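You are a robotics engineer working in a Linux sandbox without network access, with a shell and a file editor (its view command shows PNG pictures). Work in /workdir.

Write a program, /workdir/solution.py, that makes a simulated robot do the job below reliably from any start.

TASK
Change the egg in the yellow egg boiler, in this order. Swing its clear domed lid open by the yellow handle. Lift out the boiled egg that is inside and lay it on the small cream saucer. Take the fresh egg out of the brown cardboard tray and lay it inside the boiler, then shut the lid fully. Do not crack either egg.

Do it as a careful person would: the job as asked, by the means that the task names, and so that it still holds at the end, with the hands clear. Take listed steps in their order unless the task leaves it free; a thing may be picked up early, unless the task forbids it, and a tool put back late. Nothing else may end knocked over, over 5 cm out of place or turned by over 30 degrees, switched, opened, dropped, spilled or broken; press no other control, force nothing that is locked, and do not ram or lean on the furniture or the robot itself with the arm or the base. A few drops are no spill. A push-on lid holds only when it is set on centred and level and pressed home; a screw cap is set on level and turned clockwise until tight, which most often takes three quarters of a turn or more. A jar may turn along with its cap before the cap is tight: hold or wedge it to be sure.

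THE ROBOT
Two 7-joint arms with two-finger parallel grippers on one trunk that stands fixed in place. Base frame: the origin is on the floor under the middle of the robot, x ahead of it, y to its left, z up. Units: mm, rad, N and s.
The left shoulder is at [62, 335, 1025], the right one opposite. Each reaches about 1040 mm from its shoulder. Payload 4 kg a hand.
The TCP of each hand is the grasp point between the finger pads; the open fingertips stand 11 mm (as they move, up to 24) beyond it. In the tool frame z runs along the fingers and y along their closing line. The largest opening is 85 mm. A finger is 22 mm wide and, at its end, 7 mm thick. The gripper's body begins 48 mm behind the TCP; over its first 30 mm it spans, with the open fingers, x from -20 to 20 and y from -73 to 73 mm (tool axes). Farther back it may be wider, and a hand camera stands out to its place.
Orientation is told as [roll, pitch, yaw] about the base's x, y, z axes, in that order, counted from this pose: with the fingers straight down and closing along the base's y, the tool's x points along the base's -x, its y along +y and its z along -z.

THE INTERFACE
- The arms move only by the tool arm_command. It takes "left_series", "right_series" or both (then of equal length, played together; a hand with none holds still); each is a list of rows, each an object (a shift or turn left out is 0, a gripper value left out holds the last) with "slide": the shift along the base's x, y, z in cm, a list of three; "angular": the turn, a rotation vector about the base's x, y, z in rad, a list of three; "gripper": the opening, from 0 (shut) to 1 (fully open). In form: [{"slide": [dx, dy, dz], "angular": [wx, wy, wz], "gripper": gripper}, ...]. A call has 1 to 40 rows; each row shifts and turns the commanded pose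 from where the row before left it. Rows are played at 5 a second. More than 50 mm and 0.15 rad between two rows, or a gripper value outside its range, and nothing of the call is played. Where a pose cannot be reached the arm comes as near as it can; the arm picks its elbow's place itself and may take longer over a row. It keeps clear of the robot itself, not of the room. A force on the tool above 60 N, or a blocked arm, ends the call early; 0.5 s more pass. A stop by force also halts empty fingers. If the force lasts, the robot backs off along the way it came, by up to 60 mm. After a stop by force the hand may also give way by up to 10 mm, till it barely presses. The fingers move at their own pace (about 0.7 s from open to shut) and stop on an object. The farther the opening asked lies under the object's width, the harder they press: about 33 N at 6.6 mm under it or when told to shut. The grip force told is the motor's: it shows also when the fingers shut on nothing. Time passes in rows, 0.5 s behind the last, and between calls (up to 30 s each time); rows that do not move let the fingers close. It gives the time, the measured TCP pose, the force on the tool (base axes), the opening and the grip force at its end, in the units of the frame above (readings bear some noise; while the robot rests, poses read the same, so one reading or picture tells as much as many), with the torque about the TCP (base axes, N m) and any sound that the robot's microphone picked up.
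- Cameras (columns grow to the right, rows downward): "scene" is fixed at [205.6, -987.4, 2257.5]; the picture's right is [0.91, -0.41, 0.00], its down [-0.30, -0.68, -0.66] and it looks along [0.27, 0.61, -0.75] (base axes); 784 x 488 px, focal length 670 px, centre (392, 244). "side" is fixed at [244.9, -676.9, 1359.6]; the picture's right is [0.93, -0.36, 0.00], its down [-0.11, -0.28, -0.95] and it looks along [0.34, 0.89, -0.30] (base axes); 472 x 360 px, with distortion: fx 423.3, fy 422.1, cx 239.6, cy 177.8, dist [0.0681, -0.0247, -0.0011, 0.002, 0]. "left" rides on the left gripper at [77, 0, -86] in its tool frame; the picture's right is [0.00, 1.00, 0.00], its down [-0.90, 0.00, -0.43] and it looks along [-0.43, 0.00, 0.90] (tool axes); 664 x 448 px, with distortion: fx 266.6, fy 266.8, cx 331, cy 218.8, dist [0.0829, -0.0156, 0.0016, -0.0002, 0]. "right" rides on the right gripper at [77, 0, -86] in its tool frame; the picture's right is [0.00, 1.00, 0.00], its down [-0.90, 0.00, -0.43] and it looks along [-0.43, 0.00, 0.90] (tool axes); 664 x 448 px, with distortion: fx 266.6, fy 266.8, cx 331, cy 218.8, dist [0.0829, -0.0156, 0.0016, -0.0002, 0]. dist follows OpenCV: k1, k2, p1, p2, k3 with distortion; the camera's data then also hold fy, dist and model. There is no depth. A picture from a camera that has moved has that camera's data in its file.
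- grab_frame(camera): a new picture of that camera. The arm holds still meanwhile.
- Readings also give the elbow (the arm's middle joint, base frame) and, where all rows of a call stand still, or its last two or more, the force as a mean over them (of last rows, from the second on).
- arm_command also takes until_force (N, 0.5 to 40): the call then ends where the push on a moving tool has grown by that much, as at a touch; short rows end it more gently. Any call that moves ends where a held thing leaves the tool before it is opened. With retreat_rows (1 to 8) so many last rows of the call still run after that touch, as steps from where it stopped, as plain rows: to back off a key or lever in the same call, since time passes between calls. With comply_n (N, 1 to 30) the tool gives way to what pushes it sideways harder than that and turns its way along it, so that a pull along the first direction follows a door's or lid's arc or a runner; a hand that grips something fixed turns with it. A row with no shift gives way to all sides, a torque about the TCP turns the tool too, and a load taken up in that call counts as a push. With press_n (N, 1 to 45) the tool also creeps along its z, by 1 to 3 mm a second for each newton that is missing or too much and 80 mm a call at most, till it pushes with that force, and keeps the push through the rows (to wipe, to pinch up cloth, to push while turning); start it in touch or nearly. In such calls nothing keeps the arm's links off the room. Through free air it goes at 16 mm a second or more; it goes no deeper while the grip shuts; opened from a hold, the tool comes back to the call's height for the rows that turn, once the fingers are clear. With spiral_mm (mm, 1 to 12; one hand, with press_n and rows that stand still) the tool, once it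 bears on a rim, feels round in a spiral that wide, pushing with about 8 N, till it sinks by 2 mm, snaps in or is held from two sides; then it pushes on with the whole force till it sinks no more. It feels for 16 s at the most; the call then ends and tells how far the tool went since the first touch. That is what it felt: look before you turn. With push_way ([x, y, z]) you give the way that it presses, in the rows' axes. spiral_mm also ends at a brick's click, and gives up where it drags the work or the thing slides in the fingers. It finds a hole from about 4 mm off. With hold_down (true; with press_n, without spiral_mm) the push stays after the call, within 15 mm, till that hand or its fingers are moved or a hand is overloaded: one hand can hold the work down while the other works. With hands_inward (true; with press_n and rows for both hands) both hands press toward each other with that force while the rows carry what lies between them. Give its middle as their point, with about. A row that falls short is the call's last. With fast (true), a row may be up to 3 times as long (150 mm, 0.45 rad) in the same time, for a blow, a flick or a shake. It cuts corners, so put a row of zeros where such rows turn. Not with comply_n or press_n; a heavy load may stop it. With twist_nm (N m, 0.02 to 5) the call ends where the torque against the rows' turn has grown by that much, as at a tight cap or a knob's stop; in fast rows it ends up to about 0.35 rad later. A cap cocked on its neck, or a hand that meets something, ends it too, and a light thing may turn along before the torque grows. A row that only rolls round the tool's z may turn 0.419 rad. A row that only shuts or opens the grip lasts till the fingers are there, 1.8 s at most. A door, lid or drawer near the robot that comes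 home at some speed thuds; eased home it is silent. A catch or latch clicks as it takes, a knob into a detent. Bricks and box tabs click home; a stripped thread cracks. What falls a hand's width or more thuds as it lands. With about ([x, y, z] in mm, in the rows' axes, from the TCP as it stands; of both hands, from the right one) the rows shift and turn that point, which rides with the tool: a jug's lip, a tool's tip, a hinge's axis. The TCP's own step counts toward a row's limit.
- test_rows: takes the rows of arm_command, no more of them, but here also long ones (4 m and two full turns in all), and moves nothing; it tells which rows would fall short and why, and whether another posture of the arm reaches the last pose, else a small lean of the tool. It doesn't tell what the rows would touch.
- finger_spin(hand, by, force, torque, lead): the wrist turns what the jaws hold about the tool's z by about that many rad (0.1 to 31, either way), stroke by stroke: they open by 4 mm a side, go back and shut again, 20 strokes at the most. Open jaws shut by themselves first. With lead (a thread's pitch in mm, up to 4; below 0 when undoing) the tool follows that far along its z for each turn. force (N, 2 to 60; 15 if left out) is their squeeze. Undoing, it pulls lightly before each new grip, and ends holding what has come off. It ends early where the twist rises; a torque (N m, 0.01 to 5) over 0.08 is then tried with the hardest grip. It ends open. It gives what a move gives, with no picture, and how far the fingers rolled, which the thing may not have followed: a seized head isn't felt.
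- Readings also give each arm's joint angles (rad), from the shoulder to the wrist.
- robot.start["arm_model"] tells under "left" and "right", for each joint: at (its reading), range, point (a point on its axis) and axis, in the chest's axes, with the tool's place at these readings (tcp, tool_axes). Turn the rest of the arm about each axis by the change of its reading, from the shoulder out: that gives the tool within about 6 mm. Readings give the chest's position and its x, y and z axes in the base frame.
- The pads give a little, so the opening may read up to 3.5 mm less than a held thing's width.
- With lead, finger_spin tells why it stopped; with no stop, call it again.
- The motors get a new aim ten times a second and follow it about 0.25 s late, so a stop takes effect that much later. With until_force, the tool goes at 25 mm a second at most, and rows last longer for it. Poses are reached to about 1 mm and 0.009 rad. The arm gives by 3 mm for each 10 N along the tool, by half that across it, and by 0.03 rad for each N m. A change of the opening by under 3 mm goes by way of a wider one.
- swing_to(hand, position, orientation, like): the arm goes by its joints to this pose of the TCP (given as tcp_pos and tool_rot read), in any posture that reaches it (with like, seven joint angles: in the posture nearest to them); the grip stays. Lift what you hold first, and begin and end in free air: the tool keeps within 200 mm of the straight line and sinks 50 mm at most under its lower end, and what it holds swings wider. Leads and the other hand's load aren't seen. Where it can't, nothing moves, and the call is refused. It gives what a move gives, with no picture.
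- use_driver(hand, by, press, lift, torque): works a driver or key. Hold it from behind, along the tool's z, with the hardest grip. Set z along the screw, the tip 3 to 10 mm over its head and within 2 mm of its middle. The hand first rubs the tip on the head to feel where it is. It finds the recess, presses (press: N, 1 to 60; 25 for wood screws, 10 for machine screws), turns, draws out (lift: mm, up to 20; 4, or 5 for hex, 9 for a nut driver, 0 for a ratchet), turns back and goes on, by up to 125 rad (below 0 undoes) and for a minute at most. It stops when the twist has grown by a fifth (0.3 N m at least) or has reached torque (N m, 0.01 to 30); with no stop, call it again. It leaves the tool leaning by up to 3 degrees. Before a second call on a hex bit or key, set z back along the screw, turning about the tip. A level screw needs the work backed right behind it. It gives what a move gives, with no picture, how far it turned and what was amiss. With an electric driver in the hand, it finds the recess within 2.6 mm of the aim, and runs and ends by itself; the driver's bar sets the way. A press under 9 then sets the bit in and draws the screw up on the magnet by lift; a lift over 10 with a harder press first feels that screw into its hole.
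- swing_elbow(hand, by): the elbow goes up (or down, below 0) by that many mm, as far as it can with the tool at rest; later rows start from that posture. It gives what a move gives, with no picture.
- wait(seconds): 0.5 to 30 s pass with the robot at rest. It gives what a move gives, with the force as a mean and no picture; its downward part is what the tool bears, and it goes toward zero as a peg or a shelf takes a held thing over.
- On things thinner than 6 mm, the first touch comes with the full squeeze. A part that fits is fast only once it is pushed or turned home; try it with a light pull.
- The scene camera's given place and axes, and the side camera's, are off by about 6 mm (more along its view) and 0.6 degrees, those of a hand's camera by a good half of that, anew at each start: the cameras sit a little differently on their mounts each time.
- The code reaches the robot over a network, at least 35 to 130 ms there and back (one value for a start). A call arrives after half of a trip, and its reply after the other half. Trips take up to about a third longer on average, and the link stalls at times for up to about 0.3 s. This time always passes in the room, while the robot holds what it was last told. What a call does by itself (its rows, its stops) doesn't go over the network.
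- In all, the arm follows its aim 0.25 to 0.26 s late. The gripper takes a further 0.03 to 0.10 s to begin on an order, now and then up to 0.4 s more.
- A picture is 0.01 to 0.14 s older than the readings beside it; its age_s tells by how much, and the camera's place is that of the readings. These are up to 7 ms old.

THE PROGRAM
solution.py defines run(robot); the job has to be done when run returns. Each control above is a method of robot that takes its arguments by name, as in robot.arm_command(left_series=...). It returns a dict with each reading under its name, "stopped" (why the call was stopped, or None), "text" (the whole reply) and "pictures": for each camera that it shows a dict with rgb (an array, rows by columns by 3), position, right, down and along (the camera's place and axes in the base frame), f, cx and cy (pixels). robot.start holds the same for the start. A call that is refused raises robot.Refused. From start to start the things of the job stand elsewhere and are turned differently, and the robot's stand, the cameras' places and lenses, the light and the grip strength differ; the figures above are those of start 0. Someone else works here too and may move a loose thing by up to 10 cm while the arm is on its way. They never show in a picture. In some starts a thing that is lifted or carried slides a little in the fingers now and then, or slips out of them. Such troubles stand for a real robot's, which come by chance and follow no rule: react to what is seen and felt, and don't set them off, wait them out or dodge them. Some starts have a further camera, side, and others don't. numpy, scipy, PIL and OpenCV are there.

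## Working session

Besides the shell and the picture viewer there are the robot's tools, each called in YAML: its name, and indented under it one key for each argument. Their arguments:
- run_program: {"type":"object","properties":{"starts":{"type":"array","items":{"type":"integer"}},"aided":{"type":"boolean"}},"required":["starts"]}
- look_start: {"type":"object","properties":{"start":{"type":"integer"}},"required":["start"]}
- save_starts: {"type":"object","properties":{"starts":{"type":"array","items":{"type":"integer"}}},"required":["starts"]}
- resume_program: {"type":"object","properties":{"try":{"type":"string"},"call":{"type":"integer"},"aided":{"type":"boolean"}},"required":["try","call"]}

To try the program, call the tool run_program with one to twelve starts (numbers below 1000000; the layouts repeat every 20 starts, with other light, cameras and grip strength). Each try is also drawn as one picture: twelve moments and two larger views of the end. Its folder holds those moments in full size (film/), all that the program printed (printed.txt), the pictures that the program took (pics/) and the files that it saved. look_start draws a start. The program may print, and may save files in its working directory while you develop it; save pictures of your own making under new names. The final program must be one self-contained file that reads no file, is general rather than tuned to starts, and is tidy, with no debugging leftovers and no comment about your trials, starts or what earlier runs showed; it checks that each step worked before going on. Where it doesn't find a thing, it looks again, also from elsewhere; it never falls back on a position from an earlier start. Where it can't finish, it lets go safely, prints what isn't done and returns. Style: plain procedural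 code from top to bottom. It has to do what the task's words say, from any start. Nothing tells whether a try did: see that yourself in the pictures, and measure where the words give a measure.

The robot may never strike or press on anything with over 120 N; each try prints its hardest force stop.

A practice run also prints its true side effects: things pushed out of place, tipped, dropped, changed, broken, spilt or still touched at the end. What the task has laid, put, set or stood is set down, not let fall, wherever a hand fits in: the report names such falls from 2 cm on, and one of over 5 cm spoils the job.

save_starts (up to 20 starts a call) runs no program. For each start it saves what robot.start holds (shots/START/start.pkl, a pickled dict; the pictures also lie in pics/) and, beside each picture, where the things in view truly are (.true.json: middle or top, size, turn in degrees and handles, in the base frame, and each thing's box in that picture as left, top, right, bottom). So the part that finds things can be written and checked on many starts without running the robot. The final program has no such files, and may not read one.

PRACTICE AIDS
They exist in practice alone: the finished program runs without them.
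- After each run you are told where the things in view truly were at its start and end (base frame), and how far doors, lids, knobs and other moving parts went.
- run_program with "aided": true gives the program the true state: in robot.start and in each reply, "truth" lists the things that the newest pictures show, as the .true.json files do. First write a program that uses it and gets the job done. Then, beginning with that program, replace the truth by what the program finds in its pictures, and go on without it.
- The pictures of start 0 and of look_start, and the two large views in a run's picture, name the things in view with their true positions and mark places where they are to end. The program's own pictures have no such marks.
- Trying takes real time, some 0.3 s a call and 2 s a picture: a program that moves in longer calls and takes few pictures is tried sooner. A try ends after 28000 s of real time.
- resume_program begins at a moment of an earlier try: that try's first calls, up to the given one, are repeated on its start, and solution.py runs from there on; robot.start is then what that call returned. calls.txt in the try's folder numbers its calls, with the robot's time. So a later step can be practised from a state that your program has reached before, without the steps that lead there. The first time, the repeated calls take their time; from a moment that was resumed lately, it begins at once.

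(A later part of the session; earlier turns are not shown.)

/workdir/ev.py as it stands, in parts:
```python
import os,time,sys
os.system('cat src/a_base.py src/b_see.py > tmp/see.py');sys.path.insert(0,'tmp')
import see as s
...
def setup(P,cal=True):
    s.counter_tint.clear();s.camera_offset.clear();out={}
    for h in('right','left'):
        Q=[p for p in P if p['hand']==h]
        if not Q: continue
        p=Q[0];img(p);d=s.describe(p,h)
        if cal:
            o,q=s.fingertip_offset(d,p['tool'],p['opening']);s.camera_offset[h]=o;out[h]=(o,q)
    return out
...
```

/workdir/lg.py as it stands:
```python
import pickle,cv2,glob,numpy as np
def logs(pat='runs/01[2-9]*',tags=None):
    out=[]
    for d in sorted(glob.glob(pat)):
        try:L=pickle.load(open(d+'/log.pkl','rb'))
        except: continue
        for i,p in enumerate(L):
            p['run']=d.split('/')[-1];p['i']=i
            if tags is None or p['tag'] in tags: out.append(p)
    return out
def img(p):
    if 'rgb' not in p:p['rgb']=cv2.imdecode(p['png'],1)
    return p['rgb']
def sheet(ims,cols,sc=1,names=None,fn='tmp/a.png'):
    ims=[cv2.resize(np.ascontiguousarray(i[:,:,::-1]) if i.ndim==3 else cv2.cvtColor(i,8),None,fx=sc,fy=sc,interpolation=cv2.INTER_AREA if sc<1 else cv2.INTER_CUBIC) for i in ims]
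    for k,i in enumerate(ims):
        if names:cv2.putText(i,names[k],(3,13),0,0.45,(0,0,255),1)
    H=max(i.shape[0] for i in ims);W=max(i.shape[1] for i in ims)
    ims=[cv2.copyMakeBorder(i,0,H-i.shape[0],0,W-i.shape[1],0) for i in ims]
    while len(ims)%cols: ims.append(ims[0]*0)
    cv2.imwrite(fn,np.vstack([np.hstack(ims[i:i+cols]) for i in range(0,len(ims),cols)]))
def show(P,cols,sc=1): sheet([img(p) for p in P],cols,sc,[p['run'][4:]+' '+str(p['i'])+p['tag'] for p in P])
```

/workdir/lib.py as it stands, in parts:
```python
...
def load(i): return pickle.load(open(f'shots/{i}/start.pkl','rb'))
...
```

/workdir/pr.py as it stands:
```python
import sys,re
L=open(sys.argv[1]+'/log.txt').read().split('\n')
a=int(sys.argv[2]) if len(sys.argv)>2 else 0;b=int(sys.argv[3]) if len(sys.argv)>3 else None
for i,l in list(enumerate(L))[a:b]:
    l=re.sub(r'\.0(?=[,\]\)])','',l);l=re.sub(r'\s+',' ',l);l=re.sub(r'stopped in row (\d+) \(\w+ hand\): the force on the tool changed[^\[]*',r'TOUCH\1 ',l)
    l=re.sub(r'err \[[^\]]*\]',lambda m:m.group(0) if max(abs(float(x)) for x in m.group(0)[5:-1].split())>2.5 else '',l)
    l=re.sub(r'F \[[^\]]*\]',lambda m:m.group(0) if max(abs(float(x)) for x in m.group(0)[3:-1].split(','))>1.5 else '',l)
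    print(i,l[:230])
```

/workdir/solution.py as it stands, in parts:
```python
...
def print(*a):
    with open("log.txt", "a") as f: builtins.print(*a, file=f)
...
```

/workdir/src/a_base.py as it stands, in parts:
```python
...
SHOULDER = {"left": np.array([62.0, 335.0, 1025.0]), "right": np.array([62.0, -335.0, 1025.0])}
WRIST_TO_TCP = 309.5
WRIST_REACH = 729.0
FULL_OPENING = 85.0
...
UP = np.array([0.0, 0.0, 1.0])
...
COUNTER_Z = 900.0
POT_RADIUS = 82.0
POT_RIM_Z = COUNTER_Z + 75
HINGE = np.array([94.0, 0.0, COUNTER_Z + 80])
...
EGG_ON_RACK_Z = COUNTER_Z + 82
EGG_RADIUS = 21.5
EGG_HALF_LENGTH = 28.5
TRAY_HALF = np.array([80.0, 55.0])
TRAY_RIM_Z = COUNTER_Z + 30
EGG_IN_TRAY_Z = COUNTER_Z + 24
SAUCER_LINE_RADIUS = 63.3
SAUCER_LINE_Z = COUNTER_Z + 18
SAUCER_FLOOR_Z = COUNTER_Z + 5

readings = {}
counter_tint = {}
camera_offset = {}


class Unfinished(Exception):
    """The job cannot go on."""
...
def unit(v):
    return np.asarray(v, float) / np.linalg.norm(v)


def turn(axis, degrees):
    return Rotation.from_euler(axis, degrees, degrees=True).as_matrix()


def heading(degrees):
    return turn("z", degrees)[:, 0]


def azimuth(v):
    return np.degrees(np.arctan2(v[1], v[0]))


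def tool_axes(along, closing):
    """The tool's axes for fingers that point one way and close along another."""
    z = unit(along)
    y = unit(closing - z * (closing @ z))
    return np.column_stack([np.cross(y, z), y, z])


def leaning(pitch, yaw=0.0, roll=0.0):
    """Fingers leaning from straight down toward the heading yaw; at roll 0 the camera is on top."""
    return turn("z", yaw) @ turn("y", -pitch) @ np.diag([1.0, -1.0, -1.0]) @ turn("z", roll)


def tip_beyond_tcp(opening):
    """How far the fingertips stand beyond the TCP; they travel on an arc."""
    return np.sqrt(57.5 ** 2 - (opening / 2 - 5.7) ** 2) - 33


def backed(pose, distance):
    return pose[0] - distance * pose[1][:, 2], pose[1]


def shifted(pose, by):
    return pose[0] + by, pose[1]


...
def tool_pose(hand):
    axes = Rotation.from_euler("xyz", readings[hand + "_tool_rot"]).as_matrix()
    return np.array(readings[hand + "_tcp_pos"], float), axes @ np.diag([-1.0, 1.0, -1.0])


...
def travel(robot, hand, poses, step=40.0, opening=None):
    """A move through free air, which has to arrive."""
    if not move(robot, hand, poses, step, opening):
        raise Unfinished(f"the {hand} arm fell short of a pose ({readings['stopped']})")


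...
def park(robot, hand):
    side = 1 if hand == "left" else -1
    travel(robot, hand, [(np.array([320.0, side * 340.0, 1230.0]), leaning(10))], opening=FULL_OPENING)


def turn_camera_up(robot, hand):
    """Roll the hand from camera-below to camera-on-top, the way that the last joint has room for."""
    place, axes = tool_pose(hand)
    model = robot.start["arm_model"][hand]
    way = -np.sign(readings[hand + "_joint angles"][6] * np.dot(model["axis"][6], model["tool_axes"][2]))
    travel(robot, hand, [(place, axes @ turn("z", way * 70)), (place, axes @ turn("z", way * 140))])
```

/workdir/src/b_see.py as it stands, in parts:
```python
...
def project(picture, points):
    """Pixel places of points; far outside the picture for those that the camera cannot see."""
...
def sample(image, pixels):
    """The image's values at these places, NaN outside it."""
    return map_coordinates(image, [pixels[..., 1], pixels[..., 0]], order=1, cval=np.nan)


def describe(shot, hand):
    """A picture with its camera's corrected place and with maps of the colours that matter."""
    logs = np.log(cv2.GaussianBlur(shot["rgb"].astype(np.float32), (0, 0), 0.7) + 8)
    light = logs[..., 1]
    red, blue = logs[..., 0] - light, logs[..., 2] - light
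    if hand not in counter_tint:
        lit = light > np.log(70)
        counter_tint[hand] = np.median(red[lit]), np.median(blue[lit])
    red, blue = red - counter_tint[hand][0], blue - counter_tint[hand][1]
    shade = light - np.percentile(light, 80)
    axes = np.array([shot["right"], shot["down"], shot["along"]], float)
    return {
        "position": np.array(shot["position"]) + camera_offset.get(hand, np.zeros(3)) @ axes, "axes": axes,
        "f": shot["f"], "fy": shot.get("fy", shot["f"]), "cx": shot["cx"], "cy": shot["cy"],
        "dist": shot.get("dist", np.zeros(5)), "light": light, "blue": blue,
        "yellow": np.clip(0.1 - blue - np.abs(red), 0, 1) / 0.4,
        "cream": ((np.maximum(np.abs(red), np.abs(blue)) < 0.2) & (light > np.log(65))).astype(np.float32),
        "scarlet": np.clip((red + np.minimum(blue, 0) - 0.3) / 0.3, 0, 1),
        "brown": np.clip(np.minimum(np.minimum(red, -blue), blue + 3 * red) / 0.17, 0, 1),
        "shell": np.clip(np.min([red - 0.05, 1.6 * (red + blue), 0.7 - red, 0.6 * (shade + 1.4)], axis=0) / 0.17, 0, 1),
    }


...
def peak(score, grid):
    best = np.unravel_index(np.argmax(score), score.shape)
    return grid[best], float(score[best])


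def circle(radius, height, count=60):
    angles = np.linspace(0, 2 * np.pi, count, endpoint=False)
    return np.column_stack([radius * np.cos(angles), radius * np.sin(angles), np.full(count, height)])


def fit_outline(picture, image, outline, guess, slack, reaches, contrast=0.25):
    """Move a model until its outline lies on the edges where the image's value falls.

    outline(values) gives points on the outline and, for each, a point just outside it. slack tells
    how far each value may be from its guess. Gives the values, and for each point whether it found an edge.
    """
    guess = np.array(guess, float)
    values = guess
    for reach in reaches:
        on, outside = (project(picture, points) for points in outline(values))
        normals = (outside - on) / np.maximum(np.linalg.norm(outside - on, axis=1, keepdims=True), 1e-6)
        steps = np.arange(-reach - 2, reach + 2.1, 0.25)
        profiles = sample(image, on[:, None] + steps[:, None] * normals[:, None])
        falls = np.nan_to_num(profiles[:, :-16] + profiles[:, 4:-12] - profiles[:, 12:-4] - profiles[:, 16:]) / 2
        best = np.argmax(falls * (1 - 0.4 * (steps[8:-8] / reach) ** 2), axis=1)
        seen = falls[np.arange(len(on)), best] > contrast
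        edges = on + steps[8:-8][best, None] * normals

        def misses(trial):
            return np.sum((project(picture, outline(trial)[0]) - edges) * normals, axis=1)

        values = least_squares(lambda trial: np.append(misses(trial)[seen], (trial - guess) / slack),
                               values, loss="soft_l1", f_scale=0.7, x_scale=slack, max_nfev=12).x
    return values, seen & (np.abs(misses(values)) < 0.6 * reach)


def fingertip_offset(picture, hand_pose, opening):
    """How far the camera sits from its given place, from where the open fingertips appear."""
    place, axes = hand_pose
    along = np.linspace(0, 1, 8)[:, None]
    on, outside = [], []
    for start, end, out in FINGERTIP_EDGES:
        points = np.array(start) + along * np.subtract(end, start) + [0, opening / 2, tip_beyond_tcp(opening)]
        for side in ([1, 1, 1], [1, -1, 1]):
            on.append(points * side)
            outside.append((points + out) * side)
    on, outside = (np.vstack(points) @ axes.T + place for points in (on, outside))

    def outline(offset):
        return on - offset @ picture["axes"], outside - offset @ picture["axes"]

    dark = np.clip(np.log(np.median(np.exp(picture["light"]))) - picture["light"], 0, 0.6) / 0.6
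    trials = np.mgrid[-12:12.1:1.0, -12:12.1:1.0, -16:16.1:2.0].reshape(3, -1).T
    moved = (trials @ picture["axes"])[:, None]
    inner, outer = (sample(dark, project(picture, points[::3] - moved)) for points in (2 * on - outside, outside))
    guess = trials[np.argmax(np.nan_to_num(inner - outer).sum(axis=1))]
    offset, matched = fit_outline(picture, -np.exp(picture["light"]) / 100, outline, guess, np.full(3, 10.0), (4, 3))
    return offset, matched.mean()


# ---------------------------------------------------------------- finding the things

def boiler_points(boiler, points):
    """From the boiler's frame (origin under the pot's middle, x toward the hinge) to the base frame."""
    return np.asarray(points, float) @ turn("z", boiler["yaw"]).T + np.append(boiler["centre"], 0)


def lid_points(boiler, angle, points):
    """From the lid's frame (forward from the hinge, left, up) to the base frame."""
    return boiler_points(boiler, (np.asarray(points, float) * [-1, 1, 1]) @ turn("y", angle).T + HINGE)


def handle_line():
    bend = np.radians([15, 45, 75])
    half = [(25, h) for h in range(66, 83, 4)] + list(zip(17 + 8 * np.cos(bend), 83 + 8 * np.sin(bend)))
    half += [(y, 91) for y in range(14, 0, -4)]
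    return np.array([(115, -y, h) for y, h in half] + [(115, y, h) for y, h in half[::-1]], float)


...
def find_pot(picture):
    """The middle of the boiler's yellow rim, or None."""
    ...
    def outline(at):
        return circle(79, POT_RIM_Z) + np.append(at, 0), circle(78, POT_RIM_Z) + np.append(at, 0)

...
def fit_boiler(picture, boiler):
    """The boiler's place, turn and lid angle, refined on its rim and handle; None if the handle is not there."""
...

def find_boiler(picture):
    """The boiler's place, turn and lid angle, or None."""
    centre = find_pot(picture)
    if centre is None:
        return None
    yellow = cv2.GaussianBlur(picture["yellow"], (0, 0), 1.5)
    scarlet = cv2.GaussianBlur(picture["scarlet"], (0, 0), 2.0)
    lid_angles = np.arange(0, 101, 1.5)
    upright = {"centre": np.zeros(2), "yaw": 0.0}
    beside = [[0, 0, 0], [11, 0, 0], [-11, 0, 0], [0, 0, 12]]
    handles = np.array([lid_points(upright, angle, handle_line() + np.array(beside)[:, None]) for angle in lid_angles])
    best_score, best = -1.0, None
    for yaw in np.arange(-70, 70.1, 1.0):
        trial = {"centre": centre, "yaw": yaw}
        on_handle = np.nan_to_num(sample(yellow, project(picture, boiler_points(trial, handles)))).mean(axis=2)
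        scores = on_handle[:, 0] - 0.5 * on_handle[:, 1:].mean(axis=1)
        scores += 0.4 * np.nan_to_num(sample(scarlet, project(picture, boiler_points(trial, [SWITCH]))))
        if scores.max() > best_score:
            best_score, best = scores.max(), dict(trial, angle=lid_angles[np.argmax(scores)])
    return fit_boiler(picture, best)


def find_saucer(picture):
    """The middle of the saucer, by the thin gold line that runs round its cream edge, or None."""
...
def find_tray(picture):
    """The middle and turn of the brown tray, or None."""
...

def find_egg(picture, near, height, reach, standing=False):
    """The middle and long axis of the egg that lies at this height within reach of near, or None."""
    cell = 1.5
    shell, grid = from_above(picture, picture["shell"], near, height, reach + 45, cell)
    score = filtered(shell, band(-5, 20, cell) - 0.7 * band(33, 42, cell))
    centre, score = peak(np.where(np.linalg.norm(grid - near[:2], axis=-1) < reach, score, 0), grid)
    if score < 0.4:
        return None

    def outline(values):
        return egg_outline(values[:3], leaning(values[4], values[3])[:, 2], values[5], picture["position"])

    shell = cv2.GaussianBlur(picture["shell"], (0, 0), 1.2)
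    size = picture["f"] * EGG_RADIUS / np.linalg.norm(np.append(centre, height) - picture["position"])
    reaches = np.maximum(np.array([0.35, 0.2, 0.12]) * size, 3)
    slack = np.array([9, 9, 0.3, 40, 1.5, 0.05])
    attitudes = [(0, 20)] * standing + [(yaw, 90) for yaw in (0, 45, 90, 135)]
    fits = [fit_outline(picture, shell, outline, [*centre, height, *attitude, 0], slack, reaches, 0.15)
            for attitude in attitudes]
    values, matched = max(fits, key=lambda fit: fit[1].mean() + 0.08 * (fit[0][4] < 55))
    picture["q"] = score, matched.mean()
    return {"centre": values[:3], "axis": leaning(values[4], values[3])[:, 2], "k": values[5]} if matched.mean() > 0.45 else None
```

View /workdir/tmp/a.png

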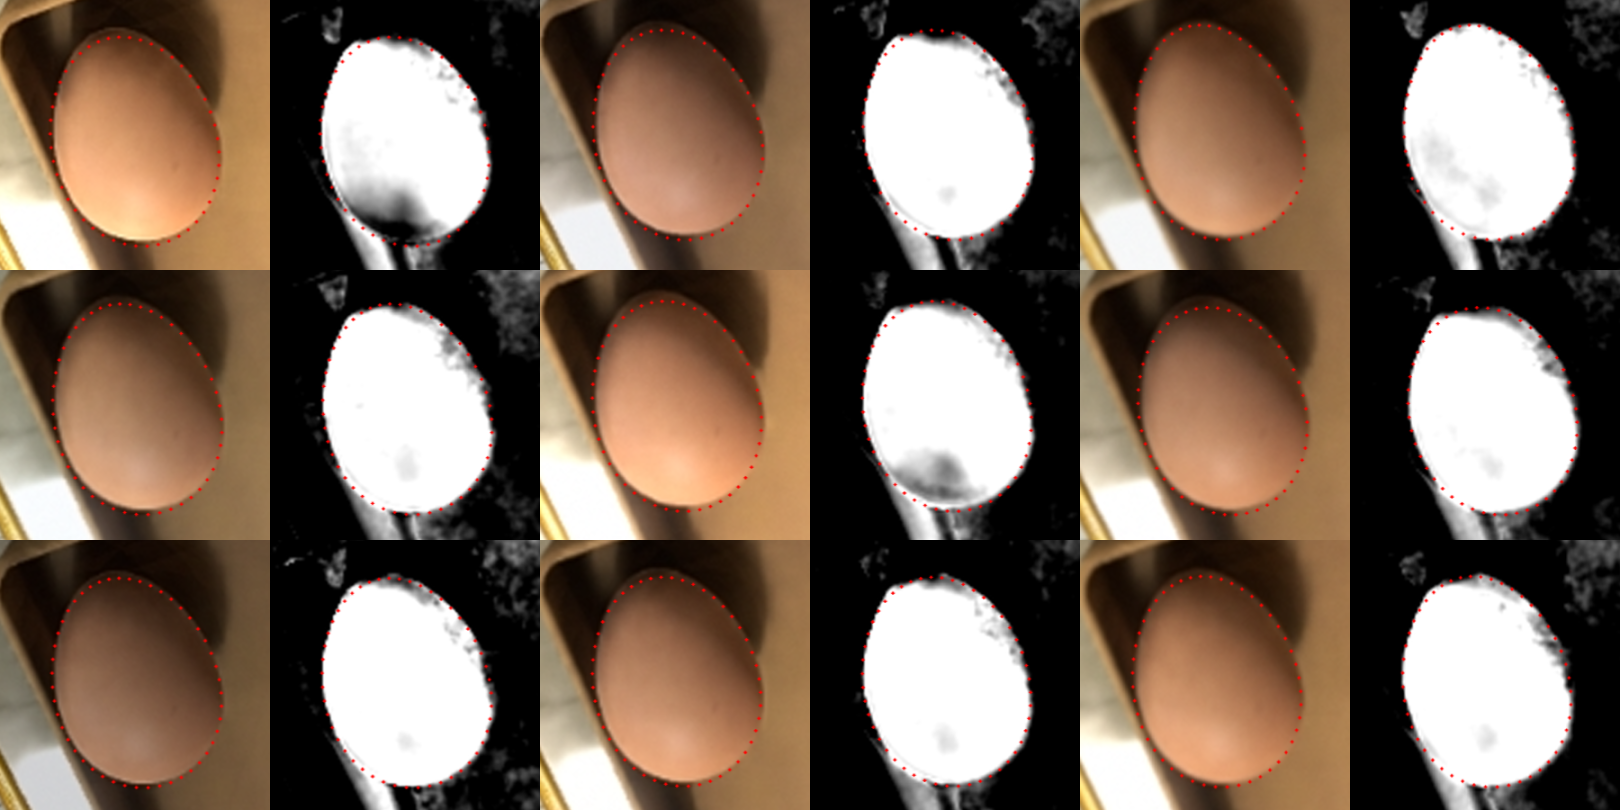

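```bash
cd /workdir; cp src/c_steps.py src/old_steps.py; python - <<'E'
s=open('src/a_base.py').read()
s=s.replace('''readings = {}
counter_tint = {}
camera_offset = {}
''','''ATTEMPTS = 5

readings = {}
seen = {}
counter_tint = {}
camera_offset = {"left": np.zeros(3), "right": np.zeros(3)}
offset_quality = {"left": 0.6, "right": 0.6}
''')
s=s.replace('''EGG_IN_TRAY_Z = COUNTER_Z + 24
''','''EGG_LYING_Z = COUNTER_Z + 23.5
''').replace('POT_RADIUS = 82.0\n','POT_INNER_RADIUS = 79.0\n')
s=s.replace('''def backed(pose''','''def apart(a, b):
    """The level distance between two places."""
    return np.linalg.norm(np.asarray(a)[..., :2] - np.asarray(b)[..., :2], axis=-1)


def backed(pose''')
open('src/a_base.py','w').write(s)

s=open('src/b_see.py').read()
s=s.replace('camera_offset.get(hand, np.zeros(3))','camera_offset[hand]').replace('shade + 1.4','shade + 1.5')
s=s.replace('circle(79, POT_RIM_Z)','circle(POT_INNER_RADIUS, POT_RIM_Z)').replace('circle(78, POT_RIM_Z)','circle(POT_INNER_RADIUS - 1, POT_RIM_Z)')
s=s.replace('''seen = falls[np.arange(len(on)), best] > contrast''','''clear = falls[np.arange(len(on)), best] > contrast''').replace('misses(trial)[seen]','misses(trial)[clear]').replace('return values, seen & (','return values, clear & (')
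s=s.replace('''    return offset, matched.mean()

''','''    return offset, matched.mean()


def look(robot, hand):
    """A new picture. Open fingers in it serve to correct the camera's place."""
    shot = robot.grab_frame(camera=hand)["pictures"][hand]
    opening = readings[hand + "_width"]
    if opening > FULL_OPENING - 2 and offset_quality[hand] < 0.9:
        change, quality = fingertip_offset(describe(shot, hand), tool_pose(hand), opening)
        if quality > offset_quality[hand]:
            camera_offset[hand], offset_quality[hand] = camera_offset[hand] + change, quality
    return describe(shot, hand)

''')
s=s.replace('''def find_egg(picture, near, height, reach, standing=False):
    """The middle and long axis of the egg that lies at this height within reach of near, or None."""
    cell = 1.5
''','''def find_egg(picture, near, height, reach, not_at=None):
    """The middle and long axis of an egg at this height, within reach of near and away from not_at, or None."""
    cell = 1.5
''').replace('''    centre, score = peak(np.where(np.linalg.norm(grid - near[:2], axis=-1) < reach, score, 0), grid)
''','''    score[apart(grid, near) > reach] = 0
    if not_at is not None:
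        score[apart(grid, not_at) < 80] = 0
    centre, score = peak(score, grid)
''').replace('[(0, 20)] * standing + ','[(0, 20)] * (height == EGG_ON_RACK_Z) + ')
open('src/b_see.py','w').write(s)
E
cat > src/c_steps.py <<'E'


# ---------------------------------------------------------------- looking about

def search(robot, hand, poses, finder, name):
    """Look from one pose after another until the thing is found. Gives the picture that shows it."""
    for pose in poses:
        travel(robot, hand, [pose])
        picture = look(robot, hand)
        found = finder(picture)
        if found is not None:
            seen[name] = found
            return picture
    raise Unfinished(f"the {name} was not found")


def counter_views(hand):
    """Poses from which a hand sees its half of the counter's front."""
    side = 1 if hand == "left" else -1
    return [(np.array([x, side * y, z]), leaning(pitch)) for x, y, z, pitch in
            [(400.0, 160.0, 1130.0, 25), (420.0, 60.0, 1170.0, 35), (340.0, 240.0, 1200.0, 20), (360.0, 20.0, 1230.0, 15)]]


def wide_views():
    return [(np.array([x, y, z]), leaning(40, yaw)) for x, y, z, yaw in
            [(460.0, -30.0, 1200.0, 0), (420.0, -30.0, 1260.0, 25), (420.0, -120.0, 1260.0, -20)]]


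def over_boiler(boiler, aside=0.0):
    return boiler_points(boiler, [-116, aside, 1165]), leaning(55, boiler["yaw"])


def view_boiler(robot, hand):
    poses = [over_boiler(seen["boiler"], aside) for aside in (0, -50, 50)]
    return search(robot, hand, poses + wide_views(), find_boiler, "boiler")


def find_stray_egg(robot, hand, not_at):
    """An egg that lies loose on the counter, other than the one near not_at."""
    for pose in counter_views(hand):
        travel(robot, hand, [pose])
        egg = find_egg(look(robot, hand), boiler_points(seen["boiler"], [-130, 0, 0]), EGG_LYING_Z, 300, not_at)
        if egg is not None:
            return egg
    raise Unfinished("the egg was not found")


# ---------------------------------------------------------------- the lid

def handle_moved(before, now):
    return np.linalg.norm(np.subtract(*(lid_points(b, b["angle"], [115, 0, 91]) for b in (before, now))))


def handle_from_front(boiler, angle, pitch):
    """The pose that holds the handle's two legs between the pads."""
    axes = leaning(pitch, boiler["yaw"])
    return lid_points(boiler, angle, [115, 0, 81]) - axes[:, 2] * (tip_beyond_tcp(61) - 14), axes


def handle_from_side(boiler, angle, back=0.0):
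    """The pose that has the handle's right corner between the fingers, as far round as the arm reaches.

    With back, the hand stands off by so much, on a line that stays clear of the dome.
    """
    corner = lid_points(boiler, angle, [115, -23, 87])
    normal = lid_points(boiler, angle, [115, -23, 88]) - corner
    for yaw in np.arange(74, 30, -0.25):
        along = leaning(68 + angle / 11, boiler["yaw"] + yaw)[:, 2]
        axes = tool_axes(along, np.cross(along, normal))
        place = corner - axes @ [-4 - angle / 30, 0, tip_beyond_tcp(18) - 15]
        if np.linalg.norm(place - WRIST_TO_TCP * along - SHOULDER["right"]) < WRIST_REACH:
            break
    return place - back * unit(along - normal * max(along @ normal, 0)), axes


def swing_from_front(robot, to):
    """Grip the handle across its legs and raise the lid a little way."""
    travel(robot, "right", [backed(handle_from_front(seen["boiler"], seen["boiler"]["angle"], 62), 70)])
    boiler = find_boiler(look(robot, "right"))
    if boiler is None or handle_moved(seen["boiler"], boiler) > 15:
        return
    start = boiler["angle"]
    pose = handle_from_front(boiler, start, 62)
    if move(robot, "right", [backed(pose, 45), pose], step=15, touch=4):
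        set_opening(robot, "right", 54)
        if readings["right_gripper_force"] > 3:
            arc = [handle_from_front(boiler, angle, 62 - (angle - start)) for angle in np.linspace(start, to, 11)[1:]]
            move(robot, "right", arc, step=8)
        set_opening(robot, "right", 75)
    travel(robot, "right", [backed(tool_pose("right"), 60)], step=15)
    set_opening(robot, "right", FULL_OPENING)


def swing_from_side(robot, to):
    """Take the handle loosely between the fingers, so that it can turn there, and lead the lid round."""
    beside = boiler_points(seen["boiler"], [-50, -110, 1210]), leaning(50, seen["boiler"]["yaw"] + 20)
    clear = handle_from_side(seen["boiler"], seen["boiler"]["angle"], 60)
    travel(robot, "right", [beside, shifted(clear, [-30, 0, 50]), clear], opening=28)
    boiler = fit_boiler(look(robot, "right"), seen["boiler"])
    if boiler is not None and handle_moved(seen["boiler"], boiler) < 10:
        angle = boiler["angle"]
        entered = move(robot, "right", [handle_from_side(boiler, angle, back) for back in (35, 0)], step=12, touch=4)
        if entered and shows_handle(look(robot, "right"), boiler):
            set_opening(robot, "right", 18)
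            quick = np.linspace(angle, max(to, 9), int(abs(to - angle) / 2.5) + 2)[1:]
            angles = np.append(quick, np.arange(8.5, to, -0.5)) if angle > 9 else np.arange(angle, to, -0.5)
            move(robot, "right", [handle_from_side(boiler, a) for a in angles], step=8)
            angle = min(angles, key=lambda a: np.linalg.norm(handle_from_side(boiler, a)[0] - tool_pose("right")[0]))
            set_opening(robot, "right", 22)
        clear = handle_from_side(boiler, angle, 60)
        travel(robot, "right", [clear], step=15)
    travel(robot, "right", [shifted(clear, [-30, 0, 50]), beside], opening=FULL_OPENING)


def press_lid(robot):
    """Press lightly on the handle's top. Tells whether it stands as low as that of a shut lid."""
    axes = leaning(35, seen["boiler"]["yaw"])
    top = lid_points(seen["boiler"], 0, [115, 0, 96]) - axes @ [-7, 0, tip_beyond_tcp(0)], axes
    travel(robot, "right", [shifted(top, [0, 0, 30])], opening=0)
    move(robot, "right", [shifted(top, [0, 0, -10])], step=3, touch=5)
    gap = tool_pose("right")[0][2] - top[0][2]
    travel(robot, "right", [shifted(top, [0, 0, 40])], step=15)
    set_opening(robot, "right", FULL_OPENING)
    return abs(gap) < 3


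def open_lid(robot):
    search(robot, "right", wide_views(), find_pot, "pot")
    seen["boiler"] = {"centre": seen["pot"], "yaw": 0.0}
    for _ in range(ATTEMPTS + 2):
        view_boiler(robot, "right")
        angle = seen["boiler"]["angle"]
        if angle > 80:
            park(robot, "right")
            return
        if angle < 40:
            swing_from_front(robot, min(angle + 25, 47))
        else:
            swing_from_side(robot, 89)
    raise Unfinished("the lid did not open")


def shut_lid(robot):
    home = False
    for _ in range(ATTEMPTS + 2):
        if seen["boiler"]["angle"] > 6:
            swing_from_side(robot, -2.5)
        else:
            home = press_lid(robot)
        view_boiler(robot, "right")
        if home and seen["boiler"]["angle"] < 2:
            park(robot, "right")
            return
    raise Unfinished("the lid did not shut")


# ---------------------------------------------------------------- the eggs

def around_egg(centre, axes, depth):
    """The pose whose fingertips, once on the egg, reach so far past its middle."""
    return centre - axes[:, 2] * (tip_beyond_tcp(2 * EGG_RADIUS) - depth), axes


def egg_width(egg, closing):
    return 2 * np.sqrt(EGG_RADIUS ** 2 + (EGG_HALF_LENGTH ** 2 - EGG_RADIUS ** 2) * (egg["axis"] @ closing) ** 2)


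def holds_egg(hand):
    return readings[hand + "_gripper_force"] > 1.5 and 34 < readings[hand + "_width"] < 62


def grip_egg(robot, hand, pose, width):
    """Feel the way to the pose and shut by small steps until the egg is just held. If that fails, back off."""
    travel(robot, hand, [backed(pose, 40)], step=15)
    if move(robot, hand, [pose], step=6, touch=3):
        opening = width + 3
        while opening > 33:
            set_opening(robot, hand, opening)
            force = readings[hand + "_gripper_force"]
            if force > 5:
                return True
            opening -= 3.1 if force < 1 else 1.8
        set_opening(robot, hand, width + 15)
    travel(robot, hand, [backed(tool_pose(hand), 45)], step=15)
    return False


def carry(robot, hand, poses, step=30.0):
    """Move with an egg. Tells whether it is still between the fingers."""
    arrived = move(robot, hand, poses, step)
    if holds_egg(hand) and not arrived:
        travel(robot, hand, poses[-1:], step)
    return holds_egg(hand)


def release_egg(robot, hand):
    width = readings[hand + "_width"]
    set_opening(robot, hand, width + 6)
    set_opening(robot, hand, width + 15)


def lay_down(robot, hand, pose):
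    """Lower the egg until it is felt to rest, let go and rise."""
    if carry(robot, hand, [shifted(pose, [0, 0, 20])], step=12):
        move(robot, hand, [shifted(pose, [0, 0, -8])], step=2, touch=2)
        release_egg(robot, hand)
    travel(robot, hand, [shifted(tool_pose(hand), [0, 0, 45])], step=12)


def pick_from_rack(robot, egg):
    """Lift the egg out of the pot with the left hand, which leans so as to keep clear of the open lid."""
    boiler = seen["boiler"]
    toward_hinge = (egg["centre"][:2] - boiler["centre"]) @ heading(boiler["yaw"])[:2]
    axes = leaning(np.clip(25 + 0.65 * toward_hinge, 20, 57), boiler["yaw"])
    width = egg_width(egg, axes[:, 1])
    travel(robot, "left", [backed(around_egg(egg["centre"], axes, 9), 60)], opening=width + 19)
    egg = find_egg(look(robot, "left"), egg["centre"], EGG_ON_RACK_Z, 12)
    if egg is None:
        return False
    pose = around_egg(egg["centre"] + [0, 0, 1], axes, 9)
    tips = egg["centre"] + np.outer([-1, 1], axes[:, 1]) * (width / 2 + 16) + 9 * axes[:, 2] - 10 * axes[:, 0]
    if apart(tips, boiler["centre"]).max() > POT_INNER_RADIUS - 3:
        pose = shifted(pose, [0, 0, max(POT_RIM_Z + 1 - tips[0, 2], 0)])
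    return (grip_egg(robot, "left", pose, width)
            and carry(robot, "left", [shifted(pose, [-10, 0, 35])], step=8)
            and carry(robot, "left", [(boiler_points(boiler, [-110, 0, 1035]), leaning(35, 0, 30))]))


def wall_side(egg, across, tray):
    """The side of an egg in the tray on which the wall leaves no room for a finger, or None."""
    def beyond_wall(points):
        offsets = (points[..., :2] - tray["centre"]) @ turn("z", tray["yaw"])[:2, :2]
        return np.max(np.abs(offsets) - TRAY_HALF)

    if tray is None or beyond_wall(egg["centre"]) > 0:
        return None
    pad = np.outer([-12, 12], np.cross(across, UP))
    side = max((across, -across), key=lambda way: beyond_wall(egg["centre"] + 38 * way + pad))
    return side if beyond_wall(egg["centre"] + 38 * side + pad) > -5 else None


def draw_from_wall(robot, hand, egg, wall, across, tray):
    """Pinch the egg from above the tray's wall and move it to the middle of the tray."""
    pose = around_egg(egg["centre"] - 2 * wall, tool_axes(np.tan(np.radians(22)) * wall - UP, across), 0)
    if grip_egg(robot, hand, pose, 2 * EGG_RADIUS):
        inward = np.append(0.9 * (tray["centre"] - egg["centre"][:2]), 0)
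        carry(robot, hand, [shifted(pose, 3 * UP), shifted(pose, inward + 3 * UP), shifted(pose, inward)], step=8)
        set_opening(robot, hand, 56)
        travel(robot, hand, [backed(tool_pose(hand), 35)], step=15)
        egg["centre"] = egg["centre"] + inward


def pick_from_above(robot, hand, egg):
    """Lift an egg that lies in the tray or on the counter: across its middle, or else by its ends."""
    by_ends = False
    for _ in range(ATTEMPTS):
        across = unit(egg["axis"] * [1, 1, 0] if by_ends else np.cross(egg["axis"], UP))
        across *= 1 if (across[0] > 0) == (hand == "right") else -1
        width = egg_width(egg, across)
        travel(robot, hand, [backed(around_egg(egg["centre"], tool_axes(-UP, across), 9), 65)], opening=width + 17)
        picture = look(robot, hand)
        before, egg = egg, find_egg(picture, egg["centre"], EGG_LYING_Z, 60)
        if egg is None:
            return False
        if apart(egg["centre"], before["centre"]) > 20 or abs(egg["axis"] @ before["axis"]) < 0.95:
            continue
        tray = find_tray(picture)
        wall = None if by_ends else wall_side(egg, across, tray)
        if wall is not None:
            draw_from_wall(robot, hand, egg, wall, across, tray)
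            continue
        pose = around_egg(egg["centre"], tool_axes(-UP, across), 10)
        if grip_egg(robot, hand, pose, width):
            return carry(robot, hand, [shifted(pose, [0, 0, 35])], step=8)
        by_ends = not by_ends
    return False


def lay_on_saucer(robot):
    """Bring the egg to the saucer with the hand rolled over, which lays a standing egg on its side."""
    yaw = azimuth(seen["saucer"] - SHOULDER["left"][:2]) + 35
    axes = leaning(34, yaw, 180)
    way = [(np.append((tool_pose("left")[0][:2] + seen["saucer"]) / 2 - [20, 0], 1030), leaning(25, yaw / 2, 120))]
    for _ in range(ATTEMPTS):
        if not carry(robot, "left", way + [(np.append(seen["saucer"], 1010) - 20 * heading(yaw), axes)]):
            return
        way = []
        above = tool_pose("left")[0]
        views = [(above, axes), (above + [-30, 0, 60], leaning(5, yaw, 180)), (above + [-80, -60, 120], leaning(5, yaw, 180))]
        search(robot, "left", views, find_saucer, "saucer")
        pose = around_egg(np.append(seen["saucer"], SAUCER_FLOOR_Z + 23) + 8 * heading(yaw), axes, 9)
        if apart(above, pose[0]) > 40:
            continue
        if not carry(robot, "left", [shifted(pose, [0, 0, 35])], step=15):
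            return
        saucer = find_saucer(look(robot, "left"))
        if saucer is not None and apart(saucer, seen["saucer"]) < 12:
            lay_down(robot, "left", pose)
            return
    raise Unfinished("the saucer did not stay in its place")


def lay_on_rack(robot):
    """Bring the egg over the pot by stages, looking at each, and lay it between the rack's middle bars."""
    boiler = seen["boiler"]
    axes = leaning(17, boiler["yaw"], -90)
    way = [(np.append(tool_pose("right")[0][:2], 1025), tool_pose("right")[1])]
    for _ in range(ATTEMPTS):
        before = around_egg(boiler_points(boiler, [-125, 0, EGG_ON_RACK_Z + 55]), axes, 10)
        if not carry(robot, "right", way + [before]):
            return
        way = []
        views = [before, shifted(before, [-30, 0, 70]), shifted(before, [-30, 70, 140])]
        search(robot, "right", views, find_pot, "pot")
        moved = apart(seen["pot"], boiler["centre"])
        boiler["centre"] = seen["pot"]
        if moved > 30:
            continue
        if not carry(robot, "right", [around_egg(boiler_points(boiler, [-20, 0, EGG_ON_RACK_Z + 45]), axes, 10)], step=20):
            return
        pot = find_pot(look(robot, "right"))
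        if pot is not None and apart(pot, boiler["centre"]) < 12:
            boiler["centre"] = pot
            lay_down(robot, "right", around_egg(boiler_points(boiler, [0, 0, EGG_ON_RACK_Z]), axes, 10))
            return
    raise Unfinished("the boiler did not stay in its place")


def withdraw(robot, hand):
    """Rise from the work and come back to where the hand can turn freely."""
    place, axes = tool_pose(hand)
    clear = np.array([min(place[0], seen["boiler"]["centre"][0] - 130), place[1], max(place[2], 1100)])
    way = [(np.append(place[:2], max(place[2], 1020)), axes)]
    travel(robot, hand, way + [(clear, leaning(15, 0, 90 if hand == "left" else -90))])
    set_opening(robot, hand, FULL_OPENING)


def egg_in_pot(picture):
    return find_egg(picture, seen["boiler"]["centre"], EGG_ON_RACK_Z, 70)


def move_boiled_egg(robot):
    for _ in range(ATTEMPTS + 1):
        picture = search(robot, "left", counter_views("left"), find_saucer, "saucer")
        if find_egg(picture, seen["saucer"], EGG_LYING_Z, 45) is not None:
            park(robot, "left")
            return
        egg = egg_in_pot(view_boiler(robot, "left"))
        if egg is not None:
            held = pick_from_rack(robot, egg)
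        else:
            search(robot, "left", counter_views("left")[::-1], find_tray, "tray")
            held = pick_from_above(robot, "left", find_stray_egg(robot, "left", seen["tray"]["centre"]))
        if held:
            lay_on_saucer(robot)
        withdraw(robot, "left")
    raise Unfinished("the boiled egg did not get onto the saucer")


def move_fresh_egg(robot):
    for _ in range(ATTEMPTS + 1):
        if egg_in_pot(view_boiler(robot, "right")) is not None:
            return
        picture = search(robot, "right", counter_views("right"), find_tray, "tray")
        egg = find_egg(picture, seen["tray"]["centre"], EGG_LYING_Z, 80)
        if egg is None:
            egg = find_stray_egg(robot, "right", seen["saucer"])
        if pick_from_above(robot, "right", egg):
            lay_on_rack(robot)
        withdraw(robot, "right")
    raise Unfinished("the fresh egg did not get into the boiler")


def let_go(robot):
    """Set down an egg that is still held, free the fingers and lift the hands away."""
    for hand in ("left", "right"):
        try:
            place, axes = tool_pose(hand)
            if holds_egg(hand):
                move(robot, hand, [around_egg(np.append(place[:2], EGG_LYING_Z - 6), axes, 9)], step=4, touch=2)
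            release_egg(robot, hand) if readings[hand + "_width"] < 70 else None
            move(robot, hand, [backed(tool_pose(hand), 50)], step=10, touch=8)
        except robot.Refused as refusal:
            print(f"The {hand} hand could not be moved away: {refusal}")


def run(robot):
    readings.update(robot.start)
    steps = [("open the lid", open_lid), ("lay the boiled egg on the saucer", move_boiled_egg),
             ("lay the fresh egg in the boiler", move_fresh_egg), ("shut the lid", shut_lid)]
    try:
        turn_camera_up(robot, "left")
        park(robot, "left")
        turn_camera_up(robot, "right")
        while steps:
            steps[0][1](robot)
            steps.pop(0)
        print("The egg is changed and the lid is shut.")
    except (Unfinished, robot.Refused) as problem:
        let_go(robot)
        print(f"Stopped: {problem}. Not done: {'; '.join(name for name, _ in steps)}.")
E
python - <<'E'
s=open('/workdir/src/b_see.py').read()
s=s.replace('''def find_boiler(picture):''','''def shows_handle(picture, boiler):
    """Whether the handle's yellow lies where the model has it."""
    yellow = sample(picture["yellow"], project(picture, lid_points(boiler, boiler["angle"], handle_line())))
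    picture["q"] = np.mean(yellow > 0.6),
    return np.mean(yellow > 0.6) > 0.35


def find_boiler(picture):''')
open('/workdir/src/b_see.py','w').write(s)
E
cat > src/d_dev.py <<'E'


import pickle, builtins, sys
np.set_printoptions(precision=1, suppress=True, linewidth=200)
LOG = []
def log(*a):
    with open("log.txt", "a") as f: builtins.print(*a, file=f)
def tr(p, name): return [x for x in p["truth"] if x["name"] == name and "centre" in x]
def _stack():
    f = sys._getframe(2); n = []
    while f and f.f_code.co_name != "run": n.append(f.f_code.co_name); f = f.f_back
    return [x for x in n if x not in ("search", "look", "travel", "move", "carry", "grab_frame")]
class Tap:
    def __init__(s, r): s.r = r
    def grab_frame(s, camera):
        r = s.r.grab_frame(camera=camera); hand = camera
        p = dict(r["pictures"][hand]); p["truth"] = r.get("truth", []); p["tag"] = (_stack() + [""])[0]; p["hand"] = hand
        p["tool"] = tool_pose(hand); p["opening"] = readings[hand + "_width"]
        p["png"] = cv2.imencode(".png", p.pop("rgb"))[1]; LOG.append(p)
        with open("log.pk2", "ab") as f: pickle.dump(p, f)
        log("  LOOK", len(LOG) - 1, p["tag"], [(x["now"], x["pivot"][0] - 94, x["pivot"][1]) for x in tr(p, "egg boiler lid")], [x["centre"] for x in tr(p, "egg")],
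            [x["centre"][:2] for x in tr(p, "saucer")], [x["centre"][:2] for x in tr(p, "egg tray")])
        return r
_move, _set, _look = move, set_opening, look
def look(robot, hand): return _look(Tap(robot), hand)
def _snd(r): return [l for l in r["text"].split("\n") if "sound" in l.lower() or "hear" in l.lower()] or ""
def move(robot, hand, poses, step=40.0, opening=None, touch=None):
    ok = _move(robot, hand, poses, step, opening, touch); r = readings
    log(hand[0], (_stack() + [""])[0], "t%.0f" % r["clock"], np.round(tool_pose(hand)[0]), "err", tool_pose(hand)[0] - poses[-1][0], "F", r[hand + "_force"], "w", r[hand + "_width"], r[hand + "_gripper_force"],
        "q<" + " ".join("%.1f" % x for x in r[hand + "_joint angles"]), "elb", np.round(r[hand + "_elbow"]), ">", (r["stopped"] or "")[:150], _snd(r))
    return ok
def set_opening(robot, hand, opening):
    _set(robot, hand, opening); r = readings
    log(hand[0], "open %.1f" % opening, "F", r[hand + "_force"], "w", r[hand + "_width"], r[hand + "_gripper_force"], (r["stopped"] or "")[:110], _snd(r))
def _wrap(name):
    f = globals()[name]
    def g(p, *a, **k):
        p.pop("q", None); v = f(p, *a, **k)
        log("   ", name, " ".join(str(np.round(x * (10 if kk == "axis" else 1), 1)) for kk, x in v.items() if kk != "k") if isinstance(v, dict) else v, np.round(p.get("q", ()), 2).tolist())
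        return v
    globals()[name] = g
for _n in ("find_pot", "fit_boiler", "shows_handle", "find_saucer", "find_tray", "find_egg"): _wrap(_n)
E
cat > mk.sh <<'E'
cat src/a_base.py src/b_see.py src/c_steps.py src/d_dev.py $1 > solution.py; python -c "import ast;ast.parse(open('solution.py').read())"
E
python - <<'E'
s=open('/workdir/lg.py').read()
s=s.replace("""        try:L=pickle.load(open(d+'/log.pkl','rb'))
        except: continue
""","""        L=[]
        try:
            if glob.glob(d+'/log.pkl'): L=pickle.load(open(d+'/log.pkl','rb'))
            else:
                f=open(d+'/log.pk2','rb')
                while 1: L.append(pickle.load(f))
        except: pass
""")
open('/workdir/lg.py','w').write(s)
s=open('/workdir/pr.py').read()
s=s.replace("    print(i,l[:230])","    if 'q' not in sys.argv[4:]: l=re.sub(r'q<[^>]*>','',l)\n    l=re.sub(r'(\\d)\\.(?=[ \\]])',r'\\1',l).replace('[ ','[').replace(' []','')\n    print(i,l[:230])")
open('/workdir/pr.py','w').write(s)
s=open('/workdir/ev.py').read()
s=s.replace("s.camera_offset.clear();","s.camera_offset.update(left=np.zeros(3),right=np.zeros(3));")
open('/workdir/ev.py','w').write(s)
E
sh mk.sh; python -m pyflakes solution.py 2>&1 | head
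```

```text
python3.13: No module named pyflakes
```

run_program:
  starts: [21]
  aided: true

```text
start 21: the program ran to its end; ended at 197 s after 114 calls; force stops 0; side effects: none; picture: runs/016_start21/film.png
truly, at the start (base frame, mm): egg boiler lid middle [683.0, -10.0, 1058.0], turned to 22.7 degrees (shut 0.0, open 100.0); egg middle [715.0, -8.0, 984.0], turned 85.0 degrees; saucer top [396.0, 209.0, 905.0], turned 109.0 degrees; egg middle [389.0, -92.0, 924.0], turned -20.0 degrees; egg boiler top [660.0, -10.0, 945.0], turned -90.0 degrees; egg tray middle [420.0, -130.0, 915.0], turned 90.0 degrees; saucer middle [396.0, 209.0, 911.0], turned 109.0 degrees; milk jug middle [429.0, -380.0, 968.0], turned -180.0 degrees; pressure cooker lid middle [659.0, 310.0, 1105.0], turned to -0.0 degrees (shut 0.0, open 98.0); pressure cooker switch middle [513.0, 310.0, 935.0], turned to -0.0 degrees (shut 0.0, open 40.0); egg boiler switch middle [549.0, -10.0, 915.0], turned to -0.0 degrees (shut 0.0, open 40.0); pressure cooker lock middle [690.0, 310.0, 1136.0], turned to 0.0 degrees (shut 0.0, open 90.0); frother jug middle [650.0, -268.0, 1000.0], turned -120.0 degrees; milk frother switch middle [569.0, -272.0, 915.0], turned to -0.0 degrees (shut 0.0, open 40.0); pressure cooker middle [659.0, 310.0, 995.0], turned -90.0 degrees; egg boiler middle [659.0, -10.0, 938.0], turned -90.0 degrees
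truly, at the end (base frame, mm): egg boiler lid middle [661.0, -11.0, 1025.0], turned to -0.0 degrees (shut 0.0, open 100.0); egg middle [386.0, 211.0, 924.0], turned -89.0 degrees; saucer top [396.0, 209.0, 905.0], turned 109.0 degrees; egg middle [662.0, -11.0, 981.0], turned -10.0 degrees; egg boiler top [662.0, -11.0, 945.0], turned -90.0 degrees; milk jug middle [429.0, -380.0, 968.0], turned -180.0 degrees; rice cup middle [420.0, 510.0, 948.0], turned 90.0 degrees; pressure cooker switch middle [513.0, 310.0, 935.0], turned to -0.0 degrees (shut 0.0, open 40.0); saucer middle [396.0, 209.0, 911.0], turned 109.0 degrees; pressure cooker lid middle [659.0, 310.0, 1105.0], turned to -0.0 degrees (shut 0.0, open 98.0); pressure cooker lock middle [690.0, 310.0, 1136.0], turned to 0.0 degrees (shut 0.0, open 90.0); egg tray middle [421.0, -130.0, 915.0], turned 90.0 degrees; milk frother switch middle [569.0, -272.0, 915.0], turned to -0.0 degrees (shut 0.0, open 40.0); frother jug middle [650.0, -268.0, 1000.0], turned -120.0 degrees; coffee grinder switch middle [639.0, -556.0, 1045.0], turned to -0.0 degrees (shut 0.0, open 40.0); pressure cooker middle [659.0, 310.0, 995.0], turned -90.0 degrees
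truly, parts that move: egg boiler lid turns from 0 (shut) to 100 (open) degrees: 22.7 at the start, -0 to 88.8 on the way, -0 at the end; pressure cooker lid turns from 0 (shut) to 98 (open) degrees: -0 at the start, -0 to -0 on the way, -0 at the end; pressure cooker switch turns from 0 (shut) to 40 (open) degrees: -0 at the start, -0 to -0 on the way, -0 at the end; egg boiler switch turns from 0 (shut) to 40 (open) degrees: -0 at the start, -0 to -0 on the way, -0 at the end; pressure cooker lock turns from 0 (shut) to 90 (open) degrees: 0 at the start, 0 to 0 on the way, 0 at the end; milk frother switch turns from 0 (shut) to 40 (open) degrees: -0 at the start, -0 to -0 on the way, -0 at the end; egg boiler socket switch turns from 0 (shut) to 40 (open) degrees: 40 at the start, 40 to 40 on the way, 40 at the end; milk frother socket switch turns from 0 (shut) to 40 (open) degrees: 40 at the start, 40 to 40 on the way, 40 at the end
The egg is changed and the lid is shut.
```

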